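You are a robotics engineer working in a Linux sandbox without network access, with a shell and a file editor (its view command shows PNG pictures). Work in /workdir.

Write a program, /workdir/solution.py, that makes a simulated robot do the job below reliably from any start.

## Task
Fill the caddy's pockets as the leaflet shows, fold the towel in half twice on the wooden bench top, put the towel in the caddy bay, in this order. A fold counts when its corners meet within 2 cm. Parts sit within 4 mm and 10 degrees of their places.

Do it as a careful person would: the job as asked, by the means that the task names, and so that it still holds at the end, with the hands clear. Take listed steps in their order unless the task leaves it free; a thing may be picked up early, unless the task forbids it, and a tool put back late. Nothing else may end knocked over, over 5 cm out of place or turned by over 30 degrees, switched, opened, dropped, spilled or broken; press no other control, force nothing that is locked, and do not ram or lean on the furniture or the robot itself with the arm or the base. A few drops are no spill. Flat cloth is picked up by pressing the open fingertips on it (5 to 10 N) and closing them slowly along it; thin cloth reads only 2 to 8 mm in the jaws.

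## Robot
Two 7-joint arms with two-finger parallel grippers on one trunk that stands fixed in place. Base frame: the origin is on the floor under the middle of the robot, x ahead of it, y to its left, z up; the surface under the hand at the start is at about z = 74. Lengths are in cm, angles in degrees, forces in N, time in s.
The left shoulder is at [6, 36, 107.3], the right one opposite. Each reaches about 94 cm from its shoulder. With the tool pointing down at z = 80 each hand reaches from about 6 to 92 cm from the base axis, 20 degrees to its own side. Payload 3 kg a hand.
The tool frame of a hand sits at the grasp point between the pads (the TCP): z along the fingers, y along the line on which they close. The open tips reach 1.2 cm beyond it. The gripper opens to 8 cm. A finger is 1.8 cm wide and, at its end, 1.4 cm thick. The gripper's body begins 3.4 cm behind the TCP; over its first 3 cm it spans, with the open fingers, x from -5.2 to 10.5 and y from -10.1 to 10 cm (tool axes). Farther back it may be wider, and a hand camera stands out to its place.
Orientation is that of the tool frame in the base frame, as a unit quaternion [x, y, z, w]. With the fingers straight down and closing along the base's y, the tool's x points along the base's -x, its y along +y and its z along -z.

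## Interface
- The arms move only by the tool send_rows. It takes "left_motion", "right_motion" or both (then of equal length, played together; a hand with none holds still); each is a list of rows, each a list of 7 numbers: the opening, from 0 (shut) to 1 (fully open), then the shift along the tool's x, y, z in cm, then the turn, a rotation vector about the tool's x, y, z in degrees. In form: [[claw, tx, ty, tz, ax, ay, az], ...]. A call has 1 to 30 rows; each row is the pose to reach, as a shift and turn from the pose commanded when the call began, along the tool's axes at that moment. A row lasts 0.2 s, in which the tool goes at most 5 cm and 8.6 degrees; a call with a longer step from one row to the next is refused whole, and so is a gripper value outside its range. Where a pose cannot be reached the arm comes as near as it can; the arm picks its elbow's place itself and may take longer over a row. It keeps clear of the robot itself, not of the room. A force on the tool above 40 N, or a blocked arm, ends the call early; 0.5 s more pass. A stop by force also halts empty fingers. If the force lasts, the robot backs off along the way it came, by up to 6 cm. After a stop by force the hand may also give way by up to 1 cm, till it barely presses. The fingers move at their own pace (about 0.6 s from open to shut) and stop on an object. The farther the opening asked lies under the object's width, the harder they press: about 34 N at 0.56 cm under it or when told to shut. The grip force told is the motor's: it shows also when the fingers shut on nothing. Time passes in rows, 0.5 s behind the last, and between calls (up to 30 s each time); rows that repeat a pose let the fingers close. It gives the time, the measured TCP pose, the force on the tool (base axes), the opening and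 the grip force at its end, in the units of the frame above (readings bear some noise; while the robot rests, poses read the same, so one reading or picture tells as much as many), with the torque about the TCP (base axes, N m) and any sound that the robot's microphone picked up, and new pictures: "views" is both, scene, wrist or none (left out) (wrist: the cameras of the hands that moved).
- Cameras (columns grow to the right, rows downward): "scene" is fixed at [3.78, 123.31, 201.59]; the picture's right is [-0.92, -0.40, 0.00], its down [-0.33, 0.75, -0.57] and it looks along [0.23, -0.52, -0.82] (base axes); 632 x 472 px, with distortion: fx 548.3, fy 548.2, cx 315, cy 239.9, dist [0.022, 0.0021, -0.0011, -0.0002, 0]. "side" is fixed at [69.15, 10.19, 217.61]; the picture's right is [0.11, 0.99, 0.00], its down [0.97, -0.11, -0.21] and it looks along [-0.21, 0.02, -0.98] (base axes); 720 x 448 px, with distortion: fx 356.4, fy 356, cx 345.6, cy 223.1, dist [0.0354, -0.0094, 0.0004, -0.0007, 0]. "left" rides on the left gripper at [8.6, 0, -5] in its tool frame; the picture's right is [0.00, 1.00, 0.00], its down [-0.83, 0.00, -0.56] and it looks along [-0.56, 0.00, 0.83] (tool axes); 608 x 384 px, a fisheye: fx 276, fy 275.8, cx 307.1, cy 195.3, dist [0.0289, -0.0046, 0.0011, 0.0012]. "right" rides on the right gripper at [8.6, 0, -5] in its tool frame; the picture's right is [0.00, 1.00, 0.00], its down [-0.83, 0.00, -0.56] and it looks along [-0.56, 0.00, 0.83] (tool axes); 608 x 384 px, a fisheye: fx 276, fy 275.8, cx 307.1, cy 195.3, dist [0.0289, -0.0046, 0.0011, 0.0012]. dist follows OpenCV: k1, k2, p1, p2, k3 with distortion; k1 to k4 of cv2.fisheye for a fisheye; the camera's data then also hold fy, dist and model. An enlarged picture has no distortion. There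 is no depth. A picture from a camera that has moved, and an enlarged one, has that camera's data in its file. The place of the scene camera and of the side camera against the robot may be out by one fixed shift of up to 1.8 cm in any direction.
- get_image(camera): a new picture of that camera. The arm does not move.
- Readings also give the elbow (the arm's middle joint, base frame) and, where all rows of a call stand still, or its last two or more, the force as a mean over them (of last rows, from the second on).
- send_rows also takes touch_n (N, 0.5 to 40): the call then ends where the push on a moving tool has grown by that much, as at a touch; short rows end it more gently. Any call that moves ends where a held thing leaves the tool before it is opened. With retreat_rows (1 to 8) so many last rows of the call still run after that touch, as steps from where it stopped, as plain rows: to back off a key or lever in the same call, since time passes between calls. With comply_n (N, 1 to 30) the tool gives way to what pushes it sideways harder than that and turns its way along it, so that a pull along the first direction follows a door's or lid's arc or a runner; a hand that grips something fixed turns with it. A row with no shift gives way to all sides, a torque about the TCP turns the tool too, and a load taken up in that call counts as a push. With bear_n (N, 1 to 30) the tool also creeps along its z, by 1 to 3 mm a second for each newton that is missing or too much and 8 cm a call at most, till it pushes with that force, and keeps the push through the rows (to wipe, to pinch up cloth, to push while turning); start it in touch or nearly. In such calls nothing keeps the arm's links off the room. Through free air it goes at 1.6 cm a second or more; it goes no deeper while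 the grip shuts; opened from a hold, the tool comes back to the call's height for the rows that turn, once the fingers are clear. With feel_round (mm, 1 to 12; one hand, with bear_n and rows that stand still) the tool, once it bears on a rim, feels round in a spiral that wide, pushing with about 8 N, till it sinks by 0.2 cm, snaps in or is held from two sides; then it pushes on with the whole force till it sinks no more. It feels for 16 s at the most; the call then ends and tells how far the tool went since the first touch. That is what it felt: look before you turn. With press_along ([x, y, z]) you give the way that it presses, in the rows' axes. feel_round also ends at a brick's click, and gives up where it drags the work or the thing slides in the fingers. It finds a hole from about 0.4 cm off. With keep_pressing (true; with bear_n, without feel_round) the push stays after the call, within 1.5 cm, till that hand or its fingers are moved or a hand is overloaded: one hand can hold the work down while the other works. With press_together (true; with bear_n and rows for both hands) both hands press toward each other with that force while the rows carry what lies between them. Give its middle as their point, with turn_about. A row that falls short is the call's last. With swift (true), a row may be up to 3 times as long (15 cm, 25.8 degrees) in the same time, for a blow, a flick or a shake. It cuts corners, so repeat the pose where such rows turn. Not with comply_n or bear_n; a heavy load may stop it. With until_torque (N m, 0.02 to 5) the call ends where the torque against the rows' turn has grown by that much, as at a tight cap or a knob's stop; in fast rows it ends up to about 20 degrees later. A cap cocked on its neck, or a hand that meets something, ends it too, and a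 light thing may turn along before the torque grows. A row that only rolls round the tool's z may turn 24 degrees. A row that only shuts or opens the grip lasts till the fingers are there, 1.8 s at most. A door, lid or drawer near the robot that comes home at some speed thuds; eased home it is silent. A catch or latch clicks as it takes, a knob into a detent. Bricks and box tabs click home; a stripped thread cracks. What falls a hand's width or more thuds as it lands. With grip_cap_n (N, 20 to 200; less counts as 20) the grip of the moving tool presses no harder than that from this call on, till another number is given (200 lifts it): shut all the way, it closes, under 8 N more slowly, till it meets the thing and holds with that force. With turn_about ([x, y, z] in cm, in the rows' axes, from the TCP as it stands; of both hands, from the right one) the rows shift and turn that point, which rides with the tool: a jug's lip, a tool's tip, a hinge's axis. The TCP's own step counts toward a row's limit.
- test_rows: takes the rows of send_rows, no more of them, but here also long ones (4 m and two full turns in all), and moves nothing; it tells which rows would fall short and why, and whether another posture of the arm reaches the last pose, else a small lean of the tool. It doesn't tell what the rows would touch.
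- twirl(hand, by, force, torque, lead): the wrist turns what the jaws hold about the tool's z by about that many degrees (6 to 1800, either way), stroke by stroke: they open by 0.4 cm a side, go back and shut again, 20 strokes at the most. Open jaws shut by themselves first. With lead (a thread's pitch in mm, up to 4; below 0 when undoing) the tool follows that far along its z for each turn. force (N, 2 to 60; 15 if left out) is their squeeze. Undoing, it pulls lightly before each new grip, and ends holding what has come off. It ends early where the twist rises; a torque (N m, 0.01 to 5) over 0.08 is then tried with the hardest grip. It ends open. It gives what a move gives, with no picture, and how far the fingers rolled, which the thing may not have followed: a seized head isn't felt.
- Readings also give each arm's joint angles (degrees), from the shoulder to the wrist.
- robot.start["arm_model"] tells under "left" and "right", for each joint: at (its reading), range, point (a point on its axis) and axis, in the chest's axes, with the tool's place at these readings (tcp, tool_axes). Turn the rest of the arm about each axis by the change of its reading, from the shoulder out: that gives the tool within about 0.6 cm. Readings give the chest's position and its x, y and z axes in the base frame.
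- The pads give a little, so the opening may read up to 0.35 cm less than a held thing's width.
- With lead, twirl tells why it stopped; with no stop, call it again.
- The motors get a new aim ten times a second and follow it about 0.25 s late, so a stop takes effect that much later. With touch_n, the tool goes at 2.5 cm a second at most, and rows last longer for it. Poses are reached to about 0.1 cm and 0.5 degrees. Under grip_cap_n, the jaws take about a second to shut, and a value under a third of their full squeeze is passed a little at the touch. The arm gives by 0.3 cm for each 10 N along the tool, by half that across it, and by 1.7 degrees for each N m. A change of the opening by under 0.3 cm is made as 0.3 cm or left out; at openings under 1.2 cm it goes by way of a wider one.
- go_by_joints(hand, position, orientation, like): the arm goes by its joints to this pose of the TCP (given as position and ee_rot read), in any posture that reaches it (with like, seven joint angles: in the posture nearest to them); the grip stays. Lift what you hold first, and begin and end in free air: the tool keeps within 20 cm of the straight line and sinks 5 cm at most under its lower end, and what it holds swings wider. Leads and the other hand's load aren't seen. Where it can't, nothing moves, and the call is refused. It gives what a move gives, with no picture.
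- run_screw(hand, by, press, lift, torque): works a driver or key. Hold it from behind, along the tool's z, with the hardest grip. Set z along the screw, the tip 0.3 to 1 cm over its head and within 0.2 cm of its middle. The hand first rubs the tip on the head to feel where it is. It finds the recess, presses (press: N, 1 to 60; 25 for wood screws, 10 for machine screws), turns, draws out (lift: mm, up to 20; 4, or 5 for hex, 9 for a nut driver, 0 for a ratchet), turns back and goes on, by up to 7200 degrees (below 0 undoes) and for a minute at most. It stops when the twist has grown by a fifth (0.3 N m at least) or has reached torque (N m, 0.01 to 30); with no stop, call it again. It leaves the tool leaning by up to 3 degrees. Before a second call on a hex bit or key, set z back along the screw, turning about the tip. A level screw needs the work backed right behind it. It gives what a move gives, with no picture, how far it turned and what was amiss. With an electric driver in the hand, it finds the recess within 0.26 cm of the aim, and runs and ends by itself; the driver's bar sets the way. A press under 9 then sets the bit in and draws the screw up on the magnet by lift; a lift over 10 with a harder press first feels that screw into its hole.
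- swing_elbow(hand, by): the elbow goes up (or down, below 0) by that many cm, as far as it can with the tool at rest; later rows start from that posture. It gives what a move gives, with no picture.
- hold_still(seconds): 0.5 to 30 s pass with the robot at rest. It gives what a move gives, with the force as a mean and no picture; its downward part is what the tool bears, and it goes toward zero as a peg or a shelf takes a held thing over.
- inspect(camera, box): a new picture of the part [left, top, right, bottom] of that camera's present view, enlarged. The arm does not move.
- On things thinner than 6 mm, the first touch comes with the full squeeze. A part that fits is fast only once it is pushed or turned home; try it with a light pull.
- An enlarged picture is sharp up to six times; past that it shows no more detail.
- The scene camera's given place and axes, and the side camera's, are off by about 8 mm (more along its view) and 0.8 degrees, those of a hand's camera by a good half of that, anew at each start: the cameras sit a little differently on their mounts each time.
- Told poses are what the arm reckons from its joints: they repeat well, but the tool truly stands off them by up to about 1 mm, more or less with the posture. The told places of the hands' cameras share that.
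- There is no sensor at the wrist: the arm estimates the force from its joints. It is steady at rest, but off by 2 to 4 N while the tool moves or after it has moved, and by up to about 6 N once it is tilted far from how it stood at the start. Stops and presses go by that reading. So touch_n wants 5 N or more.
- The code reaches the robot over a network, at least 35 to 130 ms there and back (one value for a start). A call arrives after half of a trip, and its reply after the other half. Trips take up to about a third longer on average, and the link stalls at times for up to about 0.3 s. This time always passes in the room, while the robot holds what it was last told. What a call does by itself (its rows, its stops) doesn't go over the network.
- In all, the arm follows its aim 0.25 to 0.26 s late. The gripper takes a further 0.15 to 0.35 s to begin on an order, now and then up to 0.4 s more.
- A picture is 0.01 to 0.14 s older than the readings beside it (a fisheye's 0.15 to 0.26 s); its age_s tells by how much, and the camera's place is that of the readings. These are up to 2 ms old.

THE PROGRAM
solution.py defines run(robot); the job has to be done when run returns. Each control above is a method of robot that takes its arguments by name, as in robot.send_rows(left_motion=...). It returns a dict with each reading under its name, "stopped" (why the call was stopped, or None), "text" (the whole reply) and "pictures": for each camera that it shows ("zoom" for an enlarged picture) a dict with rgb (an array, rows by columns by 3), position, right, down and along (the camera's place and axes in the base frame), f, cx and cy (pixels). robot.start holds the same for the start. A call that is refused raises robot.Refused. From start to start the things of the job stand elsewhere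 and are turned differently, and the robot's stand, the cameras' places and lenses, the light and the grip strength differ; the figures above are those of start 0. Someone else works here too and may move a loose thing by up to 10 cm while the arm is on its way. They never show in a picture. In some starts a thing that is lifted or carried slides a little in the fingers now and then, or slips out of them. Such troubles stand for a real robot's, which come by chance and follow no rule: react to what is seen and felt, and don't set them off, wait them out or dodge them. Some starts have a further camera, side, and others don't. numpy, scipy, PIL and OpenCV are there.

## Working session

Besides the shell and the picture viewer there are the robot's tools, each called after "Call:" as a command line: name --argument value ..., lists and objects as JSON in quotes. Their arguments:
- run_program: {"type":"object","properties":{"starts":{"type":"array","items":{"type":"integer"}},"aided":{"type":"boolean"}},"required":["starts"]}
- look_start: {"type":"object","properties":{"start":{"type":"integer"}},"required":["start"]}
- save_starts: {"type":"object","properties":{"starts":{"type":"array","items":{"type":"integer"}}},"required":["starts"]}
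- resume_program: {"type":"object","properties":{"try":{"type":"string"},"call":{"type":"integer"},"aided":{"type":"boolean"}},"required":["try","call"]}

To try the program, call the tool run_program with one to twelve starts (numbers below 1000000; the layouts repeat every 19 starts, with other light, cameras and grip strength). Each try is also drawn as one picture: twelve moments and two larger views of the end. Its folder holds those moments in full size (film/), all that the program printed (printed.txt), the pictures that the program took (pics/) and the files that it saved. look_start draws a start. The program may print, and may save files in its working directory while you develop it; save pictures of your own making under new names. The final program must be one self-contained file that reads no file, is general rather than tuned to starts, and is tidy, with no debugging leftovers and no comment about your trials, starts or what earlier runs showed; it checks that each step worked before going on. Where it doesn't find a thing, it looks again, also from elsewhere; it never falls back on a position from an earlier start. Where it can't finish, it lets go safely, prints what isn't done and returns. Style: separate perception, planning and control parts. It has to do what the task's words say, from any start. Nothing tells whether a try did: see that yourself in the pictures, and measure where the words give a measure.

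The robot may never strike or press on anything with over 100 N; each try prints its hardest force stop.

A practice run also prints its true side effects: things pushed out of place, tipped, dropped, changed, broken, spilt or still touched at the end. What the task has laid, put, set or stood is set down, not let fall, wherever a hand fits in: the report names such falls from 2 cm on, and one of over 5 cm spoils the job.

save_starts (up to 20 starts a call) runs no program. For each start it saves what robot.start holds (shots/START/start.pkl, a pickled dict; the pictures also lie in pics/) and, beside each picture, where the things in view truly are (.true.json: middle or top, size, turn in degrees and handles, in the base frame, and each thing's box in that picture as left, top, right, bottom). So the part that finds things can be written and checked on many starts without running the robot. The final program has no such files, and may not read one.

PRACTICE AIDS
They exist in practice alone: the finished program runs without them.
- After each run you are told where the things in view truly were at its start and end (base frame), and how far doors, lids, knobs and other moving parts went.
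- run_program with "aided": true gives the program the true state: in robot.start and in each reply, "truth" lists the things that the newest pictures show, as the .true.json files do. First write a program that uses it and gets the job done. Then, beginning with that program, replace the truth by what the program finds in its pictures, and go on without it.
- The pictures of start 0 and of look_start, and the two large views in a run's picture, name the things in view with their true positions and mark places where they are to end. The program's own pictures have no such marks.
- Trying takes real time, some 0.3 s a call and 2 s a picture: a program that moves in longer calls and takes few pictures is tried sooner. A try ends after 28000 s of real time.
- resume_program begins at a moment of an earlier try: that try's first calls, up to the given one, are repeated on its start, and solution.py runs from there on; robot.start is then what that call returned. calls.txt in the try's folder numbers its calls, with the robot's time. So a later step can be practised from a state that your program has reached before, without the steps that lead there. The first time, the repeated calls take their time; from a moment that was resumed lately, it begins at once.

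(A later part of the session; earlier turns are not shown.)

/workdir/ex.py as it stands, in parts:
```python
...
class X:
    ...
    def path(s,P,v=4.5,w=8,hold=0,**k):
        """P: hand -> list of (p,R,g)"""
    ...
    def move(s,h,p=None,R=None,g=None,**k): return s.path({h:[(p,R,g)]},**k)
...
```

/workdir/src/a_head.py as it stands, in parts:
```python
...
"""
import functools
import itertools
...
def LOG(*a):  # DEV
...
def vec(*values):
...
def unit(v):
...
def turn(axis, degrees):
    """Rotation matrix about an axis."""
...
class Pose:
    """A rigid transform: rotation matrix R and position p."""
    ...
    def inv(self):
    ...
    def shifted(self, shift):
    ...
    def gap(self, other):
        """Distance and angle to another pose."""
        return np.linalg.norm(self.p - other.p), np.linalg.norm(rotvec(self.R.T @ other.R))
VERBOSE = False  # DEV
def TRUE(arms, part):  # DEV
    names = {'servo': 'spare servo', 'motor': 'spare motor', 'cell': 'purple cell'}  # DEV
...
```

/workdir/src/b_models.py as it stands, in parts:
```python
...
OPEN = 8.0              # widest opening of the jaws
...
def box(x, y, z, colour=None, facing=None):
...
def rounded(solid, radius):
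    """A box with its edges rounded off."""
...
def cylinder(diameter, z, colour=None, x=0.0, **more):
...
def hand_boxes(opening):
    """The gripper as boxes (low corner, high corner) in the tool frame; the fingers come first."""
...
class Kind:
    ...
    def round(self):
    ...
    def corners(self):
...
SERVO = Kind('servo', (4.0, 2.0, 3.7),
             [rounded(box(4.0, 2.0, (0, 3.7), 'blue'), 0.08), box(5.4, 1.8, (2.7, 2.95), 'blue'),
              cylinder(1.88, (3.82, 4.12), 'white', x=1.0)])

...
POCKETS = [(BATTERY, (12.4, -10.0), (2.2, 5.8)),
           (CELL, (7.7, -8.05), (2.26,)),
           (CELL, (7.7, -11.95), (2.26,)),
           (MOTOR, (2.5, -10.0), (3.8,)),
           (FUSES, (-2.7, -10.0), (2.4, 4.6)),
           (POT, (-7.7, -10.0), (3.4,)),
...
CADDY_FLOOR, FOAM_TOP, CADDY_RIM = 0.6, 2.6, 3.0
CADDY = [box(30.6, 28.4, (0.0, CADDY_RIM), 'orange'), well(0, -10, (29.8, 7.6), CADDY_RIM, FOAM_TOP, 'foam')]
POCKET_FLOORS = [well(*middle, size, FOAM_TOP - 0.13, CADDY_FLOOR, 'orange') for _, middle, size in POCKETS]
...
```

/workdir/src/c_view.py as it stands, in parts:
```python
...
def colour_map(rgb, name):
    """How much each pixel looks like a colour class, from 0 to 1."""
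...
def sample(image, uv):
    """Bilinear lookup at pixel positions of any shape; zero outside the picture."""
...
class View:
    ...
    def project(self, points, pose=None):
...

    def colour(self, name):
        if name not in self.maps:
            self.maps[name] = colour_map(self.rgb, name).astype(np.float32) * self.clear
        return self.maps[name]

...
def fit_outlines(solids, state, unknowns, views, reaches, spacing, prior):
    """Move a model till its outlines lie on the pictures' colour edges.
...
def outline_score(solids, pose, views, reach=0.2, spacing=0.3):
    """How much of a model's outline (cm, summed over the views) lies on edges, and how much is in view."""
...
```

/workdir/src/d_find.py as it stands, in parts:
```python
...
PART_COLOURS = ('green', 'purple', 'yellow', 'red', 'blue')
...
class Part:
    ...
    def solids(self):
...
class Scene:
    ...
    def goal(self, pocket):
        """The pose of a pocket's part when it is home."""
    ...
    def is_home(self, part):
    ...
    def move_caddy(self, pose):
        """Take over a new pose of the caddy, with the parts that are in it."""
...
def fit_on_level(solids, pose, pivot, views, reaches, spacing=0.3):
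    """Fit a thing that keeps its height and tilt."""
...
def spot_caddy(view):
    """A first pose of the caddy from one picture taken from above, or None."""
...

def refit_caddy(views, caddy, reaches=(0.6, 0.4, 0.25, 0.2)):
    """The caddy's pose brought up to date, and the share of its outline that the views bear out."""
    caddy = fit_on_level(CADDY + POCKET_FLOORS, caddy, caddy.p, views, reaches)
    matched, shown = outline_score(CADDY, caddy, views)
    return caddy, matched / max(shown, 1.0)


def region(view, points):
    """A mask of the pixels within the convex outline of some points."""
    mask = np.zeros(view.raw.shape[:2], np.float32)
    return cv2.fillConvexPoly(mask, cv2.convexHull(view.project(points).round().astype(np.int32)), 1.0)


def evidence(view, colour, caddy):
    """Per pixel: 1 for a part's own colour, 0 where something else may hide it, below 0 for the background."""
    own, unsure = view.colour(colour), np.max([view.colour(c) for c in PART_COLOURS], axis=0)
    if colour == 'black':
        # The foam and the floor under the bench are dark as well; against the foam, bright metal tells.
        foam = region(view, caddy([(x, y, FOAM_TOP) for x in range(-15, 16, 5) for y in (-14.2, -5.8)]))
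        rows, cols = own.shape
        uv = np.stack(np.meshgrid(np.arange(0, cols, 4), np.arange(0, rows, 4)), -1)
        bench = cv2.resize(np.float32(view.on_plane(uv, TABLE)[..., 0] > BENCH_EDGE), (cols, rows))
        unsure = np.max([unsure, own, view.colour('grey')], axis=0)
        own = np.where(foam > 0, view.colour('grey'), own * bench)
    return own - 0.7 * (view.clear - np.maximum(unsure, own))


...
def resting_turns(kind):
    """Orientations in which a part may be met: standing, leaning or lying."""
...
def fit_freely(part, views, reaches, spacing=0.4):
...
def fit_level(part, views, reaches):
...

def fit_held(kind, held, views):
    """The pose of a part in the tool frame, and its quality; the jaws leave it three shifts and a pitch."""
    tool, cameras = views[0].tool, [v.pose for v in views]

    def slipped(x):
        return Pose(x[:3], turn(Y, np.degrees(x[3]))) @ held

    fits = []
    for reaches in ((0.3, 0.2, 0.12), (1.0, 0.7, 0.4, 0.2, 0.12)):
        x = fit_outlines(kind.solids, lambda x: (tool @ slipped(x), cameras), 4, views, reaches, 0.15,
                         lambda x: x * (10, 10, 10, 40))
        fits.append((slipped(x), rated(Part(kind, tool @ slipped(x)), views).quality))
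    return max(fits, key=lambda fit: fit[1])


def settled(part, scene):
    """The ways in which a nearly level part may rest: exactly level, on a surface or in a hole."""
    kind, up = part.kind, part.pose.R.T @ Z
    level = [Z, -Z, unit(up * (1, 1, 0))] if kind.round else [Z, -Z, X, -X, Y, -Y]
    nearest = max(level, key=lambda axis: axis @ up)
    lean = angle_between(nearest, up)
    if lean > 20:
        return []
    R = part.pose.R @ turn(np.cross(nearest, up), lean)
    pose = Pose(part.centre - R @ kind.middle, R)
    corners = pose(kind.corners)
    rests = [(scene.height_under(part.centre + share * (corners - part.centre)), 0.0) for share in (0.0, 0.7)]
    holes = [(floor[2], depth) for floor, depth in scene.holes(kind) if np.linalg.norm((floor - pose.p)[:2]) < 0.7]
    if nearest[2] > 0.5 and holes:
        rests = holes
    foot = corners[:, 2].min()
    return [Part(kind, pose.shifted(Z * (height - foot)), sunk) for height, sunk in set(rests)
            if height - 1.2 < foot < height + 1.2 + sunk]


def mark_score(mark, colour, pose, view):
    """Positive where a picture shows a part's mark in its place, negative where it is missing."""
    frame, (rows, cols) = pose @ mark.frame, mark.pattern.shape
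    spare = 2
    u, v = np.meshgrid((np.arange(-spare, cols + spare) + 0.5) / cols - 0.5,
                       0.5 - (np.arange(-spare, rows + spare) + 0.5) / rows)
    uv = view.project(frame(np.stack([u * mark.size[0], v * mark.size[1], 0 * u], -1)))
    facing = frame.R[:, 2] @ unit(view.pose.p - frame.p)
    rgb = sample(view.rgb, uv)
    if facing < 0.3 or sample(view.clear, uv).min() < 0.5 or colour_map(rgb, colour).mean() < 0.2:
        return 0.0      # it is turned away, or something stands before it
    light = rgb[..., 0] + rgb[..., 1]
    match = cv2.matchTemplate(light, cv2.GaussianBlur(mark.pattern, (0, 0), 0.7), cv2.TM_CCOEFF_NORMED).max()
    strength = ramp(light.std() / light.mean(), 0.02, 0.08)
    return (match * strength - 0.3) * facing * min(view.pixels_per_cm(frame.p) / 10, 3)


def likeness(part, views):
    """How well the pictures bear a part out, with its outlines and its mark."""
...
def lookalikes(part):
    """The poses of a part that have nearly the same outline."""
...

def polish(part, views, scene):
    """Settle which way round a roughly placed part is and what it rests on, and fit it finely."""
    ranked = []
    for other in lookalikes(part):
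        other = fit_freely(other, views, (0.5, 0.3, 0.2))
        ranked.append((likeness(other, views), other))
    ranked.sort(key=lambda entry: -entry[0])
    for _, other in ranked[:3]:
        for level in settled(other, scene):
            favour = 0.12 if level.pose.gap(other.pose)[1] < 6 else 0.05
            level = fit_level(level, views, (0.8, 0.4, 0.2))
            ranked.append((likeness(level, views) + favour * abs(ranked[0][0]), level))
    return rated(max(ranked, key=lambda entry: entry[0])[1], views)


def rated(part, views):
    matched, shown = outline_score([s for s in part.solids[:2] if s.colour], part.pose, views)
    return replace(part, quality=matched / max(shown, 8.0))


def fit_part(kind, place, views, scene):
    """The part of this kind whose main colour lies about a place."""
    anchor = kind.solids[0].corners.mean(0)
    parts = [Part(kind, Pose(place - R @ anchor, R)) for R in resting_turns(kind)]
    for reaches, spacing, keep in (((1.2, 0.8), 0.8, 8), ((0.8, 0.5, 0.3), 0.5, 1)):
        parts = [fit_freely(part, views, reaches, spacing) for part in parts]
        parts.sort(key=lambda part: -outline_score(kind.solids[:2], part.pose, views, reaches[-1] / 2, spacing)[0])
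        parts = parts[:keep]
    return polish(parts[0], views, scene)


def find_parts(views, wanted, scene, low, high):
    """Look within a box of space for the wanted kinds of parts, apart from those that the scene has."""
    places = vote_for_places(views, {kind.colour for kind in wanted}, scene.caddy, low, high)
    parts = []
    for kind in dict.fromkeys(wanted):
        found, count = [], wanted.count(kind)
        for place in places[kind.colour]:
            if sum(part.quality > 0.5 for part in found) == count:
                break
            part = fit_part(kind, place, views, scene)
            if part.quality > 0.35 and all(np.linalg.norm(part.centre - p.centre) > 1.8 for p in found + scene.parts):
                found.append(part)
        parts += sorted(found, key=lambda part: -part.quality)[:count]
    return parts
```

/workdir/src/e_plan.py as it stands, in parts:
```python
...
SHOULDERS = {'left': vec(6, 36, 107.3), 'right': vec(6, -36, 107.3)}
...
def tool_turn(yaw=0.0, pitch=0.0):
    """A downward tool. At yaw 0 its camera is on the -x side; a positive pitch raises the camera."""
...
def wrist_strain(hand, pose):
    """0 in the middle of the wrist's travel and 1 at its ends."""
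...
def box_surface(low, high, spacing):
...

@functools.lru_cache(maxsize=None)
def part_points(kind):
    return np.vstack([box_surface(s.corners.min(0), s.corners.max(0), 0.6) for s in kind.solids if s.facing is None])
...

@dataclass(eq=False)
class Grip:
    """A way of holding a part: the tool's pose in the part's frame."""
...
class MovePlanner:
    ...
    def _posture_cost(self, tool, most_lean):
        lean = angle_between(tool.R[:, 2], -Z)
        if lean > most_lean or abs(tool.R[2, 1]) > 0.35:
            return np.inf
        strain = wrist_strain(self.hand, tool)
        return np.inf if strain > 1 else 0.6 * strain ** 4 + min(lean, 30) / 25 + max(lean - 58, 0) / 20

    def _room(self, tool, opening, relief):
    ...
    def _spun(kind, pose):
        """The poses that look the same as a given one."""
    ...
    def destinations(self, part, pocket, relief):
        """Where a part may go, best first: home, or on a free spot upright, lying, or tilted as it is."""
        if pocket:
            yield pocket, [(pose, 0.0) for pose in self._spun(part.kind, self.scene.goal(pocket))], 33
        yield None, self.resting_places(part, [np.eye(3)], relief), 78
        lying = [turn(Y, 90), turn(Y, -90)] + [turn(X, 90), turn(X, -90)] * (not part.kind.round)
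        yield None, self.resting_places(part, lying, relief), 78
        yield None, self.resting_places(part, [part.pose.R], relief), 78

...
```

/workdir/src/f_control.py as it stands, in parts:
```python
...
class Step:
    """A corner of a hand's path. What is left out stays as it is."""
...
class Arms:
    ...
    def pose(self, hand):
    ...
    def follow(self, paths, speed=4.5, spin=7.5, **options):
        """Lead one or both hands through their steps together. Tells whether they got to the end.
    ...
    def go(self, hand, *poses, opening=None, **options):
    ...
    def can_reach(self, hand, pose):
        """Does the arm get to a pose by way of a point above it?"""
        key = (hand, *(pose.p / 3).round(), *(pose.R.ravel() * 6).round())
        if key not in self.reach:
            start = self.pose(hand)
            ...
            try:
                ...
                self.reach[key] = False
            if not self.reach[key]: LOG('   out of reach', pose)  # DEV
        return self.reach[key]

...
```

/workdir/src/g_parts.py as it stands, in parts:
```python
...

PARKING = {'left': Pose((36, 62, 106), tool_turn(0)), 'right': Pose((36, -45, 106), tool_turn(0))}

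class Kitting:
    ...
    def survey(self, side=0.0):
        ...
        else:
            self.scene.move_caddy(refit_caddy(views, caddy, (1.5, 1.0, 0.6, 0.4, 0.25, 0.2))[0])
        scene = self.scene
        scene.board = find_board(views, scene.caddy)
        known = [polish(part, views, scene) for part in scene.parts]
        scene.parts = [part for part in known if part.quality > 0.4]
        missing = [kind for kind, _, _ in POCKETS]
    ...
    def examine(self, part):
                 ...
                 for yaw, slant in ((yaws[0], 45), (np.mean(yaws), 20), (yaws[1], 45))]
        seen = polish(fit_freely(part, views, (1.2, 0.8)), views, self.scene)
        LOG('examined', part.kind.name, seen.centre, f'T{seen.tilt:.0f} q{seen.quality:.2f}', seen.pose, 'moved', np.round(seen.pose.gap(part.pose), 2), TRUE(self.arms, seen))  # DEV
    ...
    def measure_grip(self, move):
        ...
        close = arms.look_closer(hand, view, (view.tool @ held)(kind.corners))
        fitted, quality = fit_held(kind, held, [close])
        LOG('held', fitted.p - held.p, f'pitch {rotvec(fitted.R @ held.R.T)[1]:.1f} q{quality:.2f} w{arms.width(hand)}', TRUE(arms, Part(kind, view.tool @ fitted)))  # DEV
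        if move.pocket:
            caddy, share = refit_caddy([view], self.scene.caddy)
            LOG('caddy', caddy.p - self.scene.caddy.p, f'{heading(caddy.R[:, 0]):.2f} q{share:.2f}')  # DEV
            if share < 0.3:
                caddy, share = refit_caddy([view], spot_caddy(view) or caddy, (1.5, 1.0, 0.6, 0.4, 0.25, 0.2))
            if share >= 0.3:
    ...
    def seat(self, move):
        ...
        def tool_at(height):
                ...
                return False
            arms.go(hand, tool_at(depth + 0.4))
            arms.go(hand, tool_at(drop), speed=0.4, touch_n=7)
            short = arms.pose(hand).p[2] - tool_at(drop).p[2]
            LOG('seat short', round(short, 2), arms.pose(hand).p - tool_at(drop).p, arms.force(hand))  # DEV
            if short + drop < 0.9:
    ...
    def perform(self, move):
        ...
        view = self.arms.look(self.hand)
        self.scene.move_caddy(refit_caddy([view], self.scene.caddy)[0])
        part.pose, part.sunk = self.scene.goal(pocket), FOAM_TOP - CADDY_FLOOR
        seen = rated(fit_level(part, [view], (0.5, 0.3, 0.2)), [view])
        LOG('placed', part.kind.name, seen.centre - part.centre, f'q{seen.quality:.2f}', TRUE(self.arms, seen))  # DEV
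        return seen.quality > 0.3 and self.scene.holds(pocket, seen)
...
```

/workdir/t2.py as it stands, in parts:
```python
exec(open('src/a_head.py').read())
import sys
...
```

```bash
cd /workdir; grep -nE 'get_image|inspect' runs/032_start2/calls.txt | awk '{print $0}' | cut -c1-90 | awk -F'[ :]+' '{print}' | sed -n '60,100p' | head -5; head -5 runs/032_start2/calls.txt | cut -c1-150; ls runs/032_start2/pics/*.png | sed 's/.*\///' | tr '\n' ' ' | sed 's/_right.png//g; s/_zoom.png/z/g'
```

```text
175:175 246.5 s get_image
180:180 255.1 s get_image
181:181 255.2 s inspect
183:183 256.6 s get_image
184:184 256.8 s inspect
1 2.0 s send_rows
2 3.2 s send_rows
3 3.3 s get_image
4 6.9 s send_rows
5 7.0 s get_image
000_left.png 000 000_scene.png 000_side.png 003 006 008 011 013 019 026 027z 029 030z 036 041 048 049z 051 052z 058 063 069 070z 072 073z 079 084 090 091z 094 095z 101 105 111 112z 115 116z 121 126 132 133z 135 136z 142 144 147 149 153 160 163 165 167 170 172 175 177 180 186 187z 195 197 199 204 210 211z 213 214z 218 219z 224 225z 231 232z 239 241 243 247 253 254z 256 257z 261 262z 266 267z 273 274z 280 282 285 287 292 293z 296 297z 301 302z 306 307z 313 316 318 320 322 326 331 332z 334 335z 340 343 345 347 349 351 
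```

```bash
cd /workdir; P=runs/032_start2/pics; python mont.py v/z.jpg 3 608 0 $P/{029,094,115,135,210,213}_right.png $P/{195,197,199}_right.png
```

```text
(no output)
```

View /workdir/v/z.jpg

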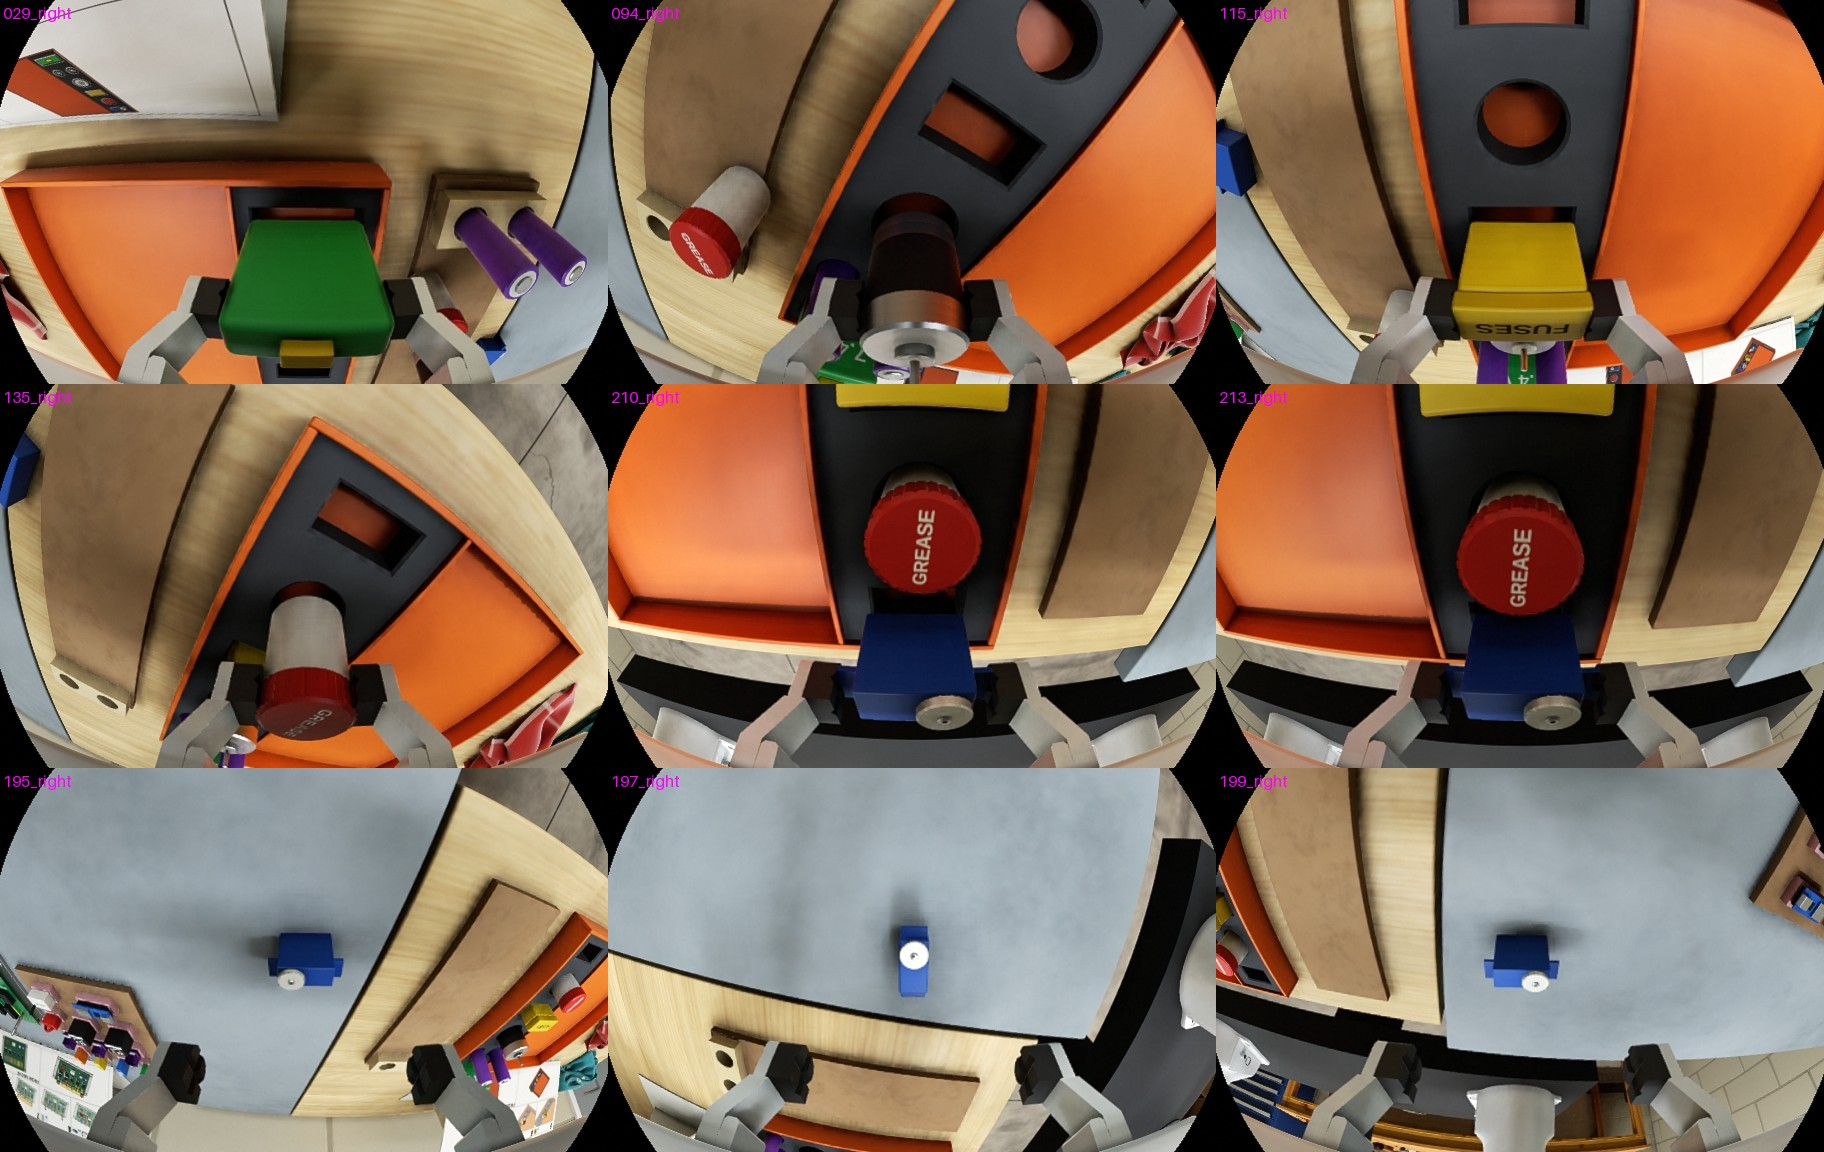

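```bash
cd /workdir; python - <<'E'
def sub(p,*pairs):
    s=open(p).read()
    for a,b in zip(pairs[::2],pairs[1::2]):
        assert a in s,(p,a); s=s.replace(a,b)
    open(p,'w').write(s)
def between(p,a,b,new):
    s=open(p).read(); i=s.index(a); j=s.index(b,i) if b else len(s); open(p,'w').write(s[:i]+new+s[j:])
open('/workdir/ed.py','w').write('''def sub(p,*pairs):
    p='/workdir/src/'+p; s=open(p).read()
    for a,b in zip(pairs[::2],pairs[1::2]):
        assert a in s,(p,a); s=s.replace(a,b)
    open(p,'w').write(s)
def between(p,a,b,new):
    p='/workdir/src/'+p; s=open(p).read(); i=s.index(a); j=s.index(b,i) if b else len(s); open(p,'w').write(s[:i]+new+s[j:])
''')
E
python - <<'E'
import sys; sys.path.insert(0,'/workdir')
from ed import *
sub('b_models.py',"""             [rounded(box(4.0, 2.0, (0, 3.7), 'blue'), 0.08), box(5.4, 1.8, (2.7, 2.95), 'blue'),
              cylinder(1.88, (3.82, 4.12), 'white', x=1.0)])""","""             [rounded(box(4.0, 2.0, (0, 3.7), 'blue'), 0.08), cylinder(1.88, (3.82, 4.12), 'white', x=1.0),
              box((-2.7, -2.0), 1.8, (2.7, 2.95), 'blue'), box((2.0, 2.7), 1.8, (2.7, 2.95), 'blue')])""")
sub('a_head.py','import functools','import copy\nimport functools')
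sub('c_view.py','''    def colour(self, name):''','''    def region(self, points):
        """A mask of the pixels within the convex outline of some points."""
        mask = np.zeros(self.raw.shape[:2], np.float32)
        return cv2.fillConvexPoly(mask, cv2.convexHull(self.project(points).round().astype(np.int32)), 1.0)

    def without(self, things):
        """The same view with some things, each given by its corners, blanked out."""
        hidden = np.max([1 - self.clear] + [self.region(corners) for corners in things], axis=0)
        view = copy.copy(self)
        view.maps = {'clear': 1 - cv2.dilate(hidden, np.ones((5, 5)))}
        return view

    def colour(self, name):''')
between('d_find.py','def region(','def evidence','')
sub('d_find.py','region(view, caddy(','view.region(caddy(')
between('d_find.py','def refit_caddy','def evidence','''def refit_caddy(views, caddy, parts, reaches=(0.5, 0.3, 0.2)):
    """The caddy's pose brought up to date, and the share of its outline that the views bear out."""
    things = [part.pose(1.05 * part.kind.corners) for part in parts]
    views = [view.without(things) for view in views]
    floors = [floor for floor, pocket in zip(POCKET_FLOORS, POCKETS)
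              if all(np.linalg.norm(caddy((*pocket[1], CADDY_FLOOR)) - part.pose.p) > 1.5 for part in parts)]
    caddy = fit_on_level(CADDY + floors, caddy, caddy.p, views, reaches)
    matched, shown = outline_score(CADDY, caddy, views)
    return caddy, matched / max(shown, 1.0)


''')
between('d_find.py','def fit_held','def settled','''def fit_held(kind, held, views):
    """The pose of a part in the tool frame, and its quality. It may have slid, or also pitched, in the jaws."""
    tool, cameras = views[0].tool, [v.pose for v in views]

    def slipped(x):
        return Pose(x[:3], turn(Y, np.degrees(x[3]))) @ held

    fits, narrow, wide = [], (0.3, 0.2, 0.12), (1.0, 0.7, 0.4, 0.2, 0.12)
    for reaches, stiffness, handicap in ((narrow, 1e5, 0.0), (wide, 1e5, 0.04), (wide, 300, 0.1)):
        x = fit_outlines(kind.solids, lambda x: (tool @ slipped(x), cameras), 4, views, reaches, 0.15,
                         lambda x: x * (40, 10, 40, stiffness))
        fits.append((rated(Part(kind, tool @ slipped(x)), views).quality - handicap, slipped(x)))
    LOG('   fits', [(round(q, 2), (f.p - held.p).round(2).tolist(), round(f.gap(held)[1], 1)) for q, f in fits])  # DEV
    return max(fits, key=lambda fit: fit[0])


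''')
sub('d_find.py','''    if facing < 0.3 or sample(view.clear, uv).min() < 0.5 or colour_map(rgb, colour).mean() < 0.2:
''','''    foreign = max(colour_map(rgb, other).mean() for other in PART_COLOURS if other != colour)
    if facing < 0.3 or sample(view.clear, uv).min() < 0.5 or colour_map(rgb, colour).mean() < 0.2 or foreign > 0.08:
''')
between('d_find.py','def polish','def rated','''def polish(part, views, scene):
    """Settle which way round a roughly placed part is and what it rests on: (likeness, finely fitted part)."""
    ranked = []
    for other in lookalikes(part):
        other = fit_freely(other, views, (0.5, 0.3, 0.2))
        ranked.append((likeness(other, views), other))
    ranked.sort(key=lambda entry: -entry[0])
    for _, other in ranked[:3]:
        for level in settled(other, scene):
            favour = 0.12 if level.pose.gap(other.pose)[1] < 8 else 0.05
            level = fit_level(level, views, (0.8, 0.4, 0.2))
            ranked.append((likeness(level, views) + favour * abs(ranked[0][0]), level))
    score, best = max(ranked, key=lambda entry: entry[0])
    return score, rated(best, views)


''')
between('d_find.py','def fit_part','def find_parts','''def fit_part(kind, place, views, scene, guesses=()):
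    """The part of this kind whose main colour lies about a place."""
    anchor = kind.solids[0].corners.mean(0)
    parts = [Part(kind, Pose(place - R @ anchor, R)) for R in resting_turns(kind)]
    for reaches, spacing, keep in (((1.2, 0.8), 0.8, 10), ((0.8, 0.5, 0.3), 0.5, 10)):
        parts = [fit_freely(part, views, reaches, spacing) for part in parts]
        parts.sort(key=lambda part: -outline_score(kind.solids[:1], part.pose, views, reaches[-1] / 2, spacing)[0])
        parts = parts[:keep]
    level = [part for part in parts if settled(part, scene)]
    starts = dict.fromkeys([*guesses, parts[0], *level[:1]])
    return max((polish(part, views, scene) for part in starts), key=lambda entry: entry[0])[1]


''')
between('e_plan.py','@functools.lru_cache(maxsize=None)\ndef grips','@dataclass(eq=False)\nclass Stop','''def pad_contact(kind, frame):
    """How long the patch is in which a pad touches a part, on the worse side."""
    lengths = []
    for side in (-1, 1):
        reach = side * frame.inv()(kind.corners)[:, 1]
        face = kind.corners[reach > reach.max() - 0.1]
        x, _, z = frame.inv()(box_surface(face.min(0), face.max(0), 0.15)).T
        on_pad = (abs(x) < 0.8) & (abs(z - 0.1) < 1.0)
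        lengths.append(np.hypot(np.ptp(x[on_pad]), np.ptp(z[on_pad])) if on_pad.any() else 0.0)
    return min(lengths)


def grip_frames(kind):
    """Tool poses in a part's frame that may do for gripping it, each with a cost."""
    top, backs = kind.size[2], (0.0, 0.35, 0.65)
    for spin in [0] if kind.round else [0, 90, 180, 270]:
        sides = (0.0,) if kind.round or spin % 180 else (0.0, -1.2, 1.2)
        for pitch in (-90, -30, -20, -10, 0, 10, 20, 30, 50, 58, 66, 74, 90):
            R, steep = tool_turn(spin, pitch), abs(pitch) > 40
            heights = np.arange(top - 0.2, top / 2 - 0.3, -0.35) if steep else top - vec(0.1, 0.4, 0.7, 1.1, 1.6)
            for height, back, side in itertools.product(heights, backs if steep else [0], sides if pitch == 0 else [0]):
                cost = 0.8 * max(0.8 - (top - height), 0) + 0.8 * back + abs(side) + 0.05 * (height - top / 2)
                yield Pose(height * Z + R @ (side, 0, -back), R), cost + 0.3 * (spin % 180 > 0)
        for roll, back, side in itertools.product((-90, 90), backs, sides):     # by its top and its foot
            R = turn(Z, spin) @ turn(X, roll)
            yield Pose(kind.corners[:, 2].max() / 2 * Z + R @ (side, 0, -back), R), 2.0 + 0.8 * back + abs(side)


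@functools.lru_cache(maxsize=None)
def grips(kind):
    """The grips of a kind of part that give the pads a hold and keep the gripper's body clear of it."""
    found = []
    for frame, cost in grip_frames(kind):
        local, contact = frame.inv()(part_points(kind)), pad_contact(kind, frame)
        if contact > 0.9 and not any(((local > low - 0.3) & (local < high + 0.3)).all(1).any()
                                     for low, high in hand_boxes(OPEN)[6:]):
            found.append(Grip(frame, round(np.ptp(local[:, 1]), 2), cost + 2.0 * max(1.7 - contact, 0)))
    return found


''')
sub('e_plan.py','''        strain = wrist_strain(self.hand, tool)
        return np.inf if strain > 1 else 0.6 * strain ** 4 + min(lean, 30) / 25 + max(lean - 58, 0) / 20''','''        strain = wrist_strain(self.hand, tool)
        cramped = max(tool.R[:, 2] @ unit((tool.p - SHOULDERS[self.hand]) * (1, 1, 0)) - 0.35, 0)
        return np.inf if strain > 1 else 0.6 * strain ** 4 + min(lean, 30) / 25 + max(lean - 58, 0) / 20 + 5 * cramped''',
'''        if pocket:
            yield pocket, [(pose, 0.0) for pose in self._spun(part.kind, self.scene.goal(pocket))], 33''','''        if pocket and part.tilt < 25:
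            yield pocket, [(pose, 0.0) for pose in self._spun(part.kind, self.scene.goal(pocket))], 22''')
sub('f_control.py',"LOG('   out of reach', pose)","LOG('   out of reach', pose, 'from', start, len(poses), answer['text'][:330].replace('\\n', ' | '))")
sub('g_parts.py',"refit_caddy(views, caddy, (1.5, 1.0, 0.6, 0.4, 0.25, 0.2))[0])","refit_caddy(views, caddy, [], WIDE_SEARCH)[0])",
'''        known = [polish(part, views, scene) for part in scene.parts]
''','''        known = [rated(fit_level(part, views, (0.5, 0.3, 0.2)), views) if scene.is_home(part)
                 else polish(part, views, scene)[1] for part in scene.parts]
''',
"seen = polish(fit_freely(part, views, (1.2, 0.8)), views, self.scene)","seen = fit_part(part.kind, part.centre, views, self.scene, [part])",
"fitted, quality = fit_held(","quality, fitted = fit_held(",
"caddy, share = refit_caddy([view], self.scene.caddy)","parts = [Part(kind, view.tool @ fitted)] + [part for part in self.scene.parts if part is not move.part]\n            caddy, share = refit_caddy([view], self.scene.caddy, parts)",
"spot_caddy(view) or caddy, (1.5, 1.0, 0.6, 0.4, 0.25, 0.2))","spot_caddy(view) or caddy, parts, WIDE_SEARCH)",
'''        self.scene.move_caddy(refit_caddy([view], self.scene.caddy)[0])
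        part.pose, part.sunk = self.scene.goal(pocket), FOAM_TOP - CADDY_FLOOR
''','''        part.pose, part.sunk = self.scene.goal(pocket), FOAM_TOP - CADDY_FLOOR
        self.scene.move_caddy(refit_caddy([view], self.scene.caddy, self.scene.parts)[0])
''',
"PARKING = {","WIDE_SEARCH = (1.5, 1.0, 0.6, 0.4, 0.25, 0.2)\nPARKING = {",
'''            arms.go(hand, tool_at(depth + 0.4))
            arms.go(hand, tool_at(drop), speed=0.4, touch_n=7)
            short = arms.pose(hand).p[2] - tool_at(drop).p[2]
''','''            off = turn(Z, np.random.uniform(0, 360)) @ X * OFF  # DEV
            arms.go(hand, tool_at(depth + 0.4).shifted(off))
            arms.go(hand, tool_at(drop).shifted(off), speed=0.4, touch_n=7)
            if arms.pose(hand).p[2] - tool_at(0).p[2] > 0.9:
                p0 = arms.pose(hand).p  # DEV
                arms.follow({hand: [Step(rows=3)]}, bear_n=8, feel_round=4)
                LOG('FEEL', move.part.kind.name, 'off', off, 'depth', round(p0[2] - tool_at(0).p[2], 2), 'went', arms.pose(hand).p - p0, [l for l in arms.reply['text'].split('\\n') if 'fe' in l or 'stop' in l])  # DEV
            short = arms.pose(hand).p[2] - tool_at(drop).p[2]
''')
sub('a_head.py','VERBOSE = False  # DEV','VERBOSE = False  # DEV\nOFF = 0.3  # DEV')
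E
cd /workdir; export OMP_NUM_THREADS=1; python build.py; (python t11.py 19 21 29; python t16.py 19 21 29) > v/a.txt 2>&1 & (python t11.py 31 20 22; python t16.py 31 20 22) > v/b.txt 2>&1; wait; cat v/a.txt v/b.txt | cut -c1-220
```

```text
1603 lines
19 board [-0.08 -0.02] 0.0 leaf [69.5  6.5] 18s 7 batt e0.06 q0.84 T90/90 y1; cell e0.25 q0.68; cell e0.23 q0.68; moto e0.11 q0.71; fuse e0.03 q0.72 y0; grea e0.12 q0.54; serv e0.05 q0.48 y-0
21 board [ 0.23 -0.11] 0.4 leaf [68.5  2.5] 8s 7 batt e0.20 q0.86 y1; cell e0.25 q0.66; cell e0.17 q0.60; moto e0.16 q0.67; fuse e0.29 q0.82 y0; grea e0.13 q0.57; serv e0.28 q0.59 T90/90 y1
29 board [-0.08 -0.02] 0.0 leaf [72.   5.5] 8s 7 batt e0.09 q0.84 y1; cell e0.06 q0.86 T46/47; cell e0.13 q0.56; moto e0.09 q0.65; fuse e0.08 q0.81 y-0; grea e0.08 q0.76 T90/90; serv e0.12 q0.59 T90/90 y0
19 7s batt>2.3/2.5 batt0.4/0.2 cell0.4/0.3 cell0.4/0.4 moto0.4/0.3 fuse0.4/0.4 grea0.4/0.2 serv0.4/1.3
21 5s batt0.4/0.4 cell0.4/0.3 cell0.4/0.4 moto0.4/0.3 fuse0.4/0.4 grea0.4/0.2 serv>2.3/2.9 serv0.4/1.3
29 7s batt0.7/0.2 cell0.4/0.3 cell>1.6/1.8 cell0.4/0.4 moto0.4/0.3 fuse0.5/0.4 grea>1.4/2.1 grea0.4/0.2 serv>2.3/3.0 serv0.4/1.3
31 board [-0.13  0.02] 0.1 leaf [70.5  2.5] 8s 7 batt e0.07 q0.79 y-0; cell e0.16 q0.57; cell e0.15 q0.53; moto e0.09 q0.50; fuse e0.09 q0.66 y-0; grea e0.05 q0.56; serv e0.06 q0.60 T34/34 y0
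20 board [-0.11  0.  ] -0.5 leaf [70.   2.5] 8s 7 batt e0.09 q0.79 y-0; cell e0.18 q0.58; cell e0.12 q0.53; moto e0.11 q0.65; fuse e0.22 q0.64 T90/89 y180; grea e0.09 q0.58; serv e0.12 q0.61 y-1
22 board [-0.08 -0.08] -0.7 leaf [70.   0.5] 8s 7 batt e0.05 q0.71 y-1; cell e0.18 q0.89 T90/90; cell e0.09 q0.62; moto e0.05 q0.69; fuse e0.17 q0.78 T90/89 y-0; grea e0.07 q0.55; serv e0.13 q0.62 y-1
31 7s batt0.4/0.3 cell0.4/0.3 cell0.4/0.4 moto0.4/0.3 fuse0.4/0.5 grea0.4/0.2 serv>1.5/2.6 serv0.4/1.3
20 6s batt0.4/0.3 cell0.4/0.3 cell0.4/0.4 moto0.4/0.3 fuse>2.9/1.3 fuse>1.6/2.0 fuse0.4/0.4 grea0.4/0.2 serv0.4/1.3
22 7s batt0.4/0.3 cell0.4/0.3 cell>1.5/2.8 cell0.4/0.4 moto0.4/0.3 fuse>1.6/2.6 fuse0.4/0.5 grea0.4/0.2 serv0.4/1.3
```

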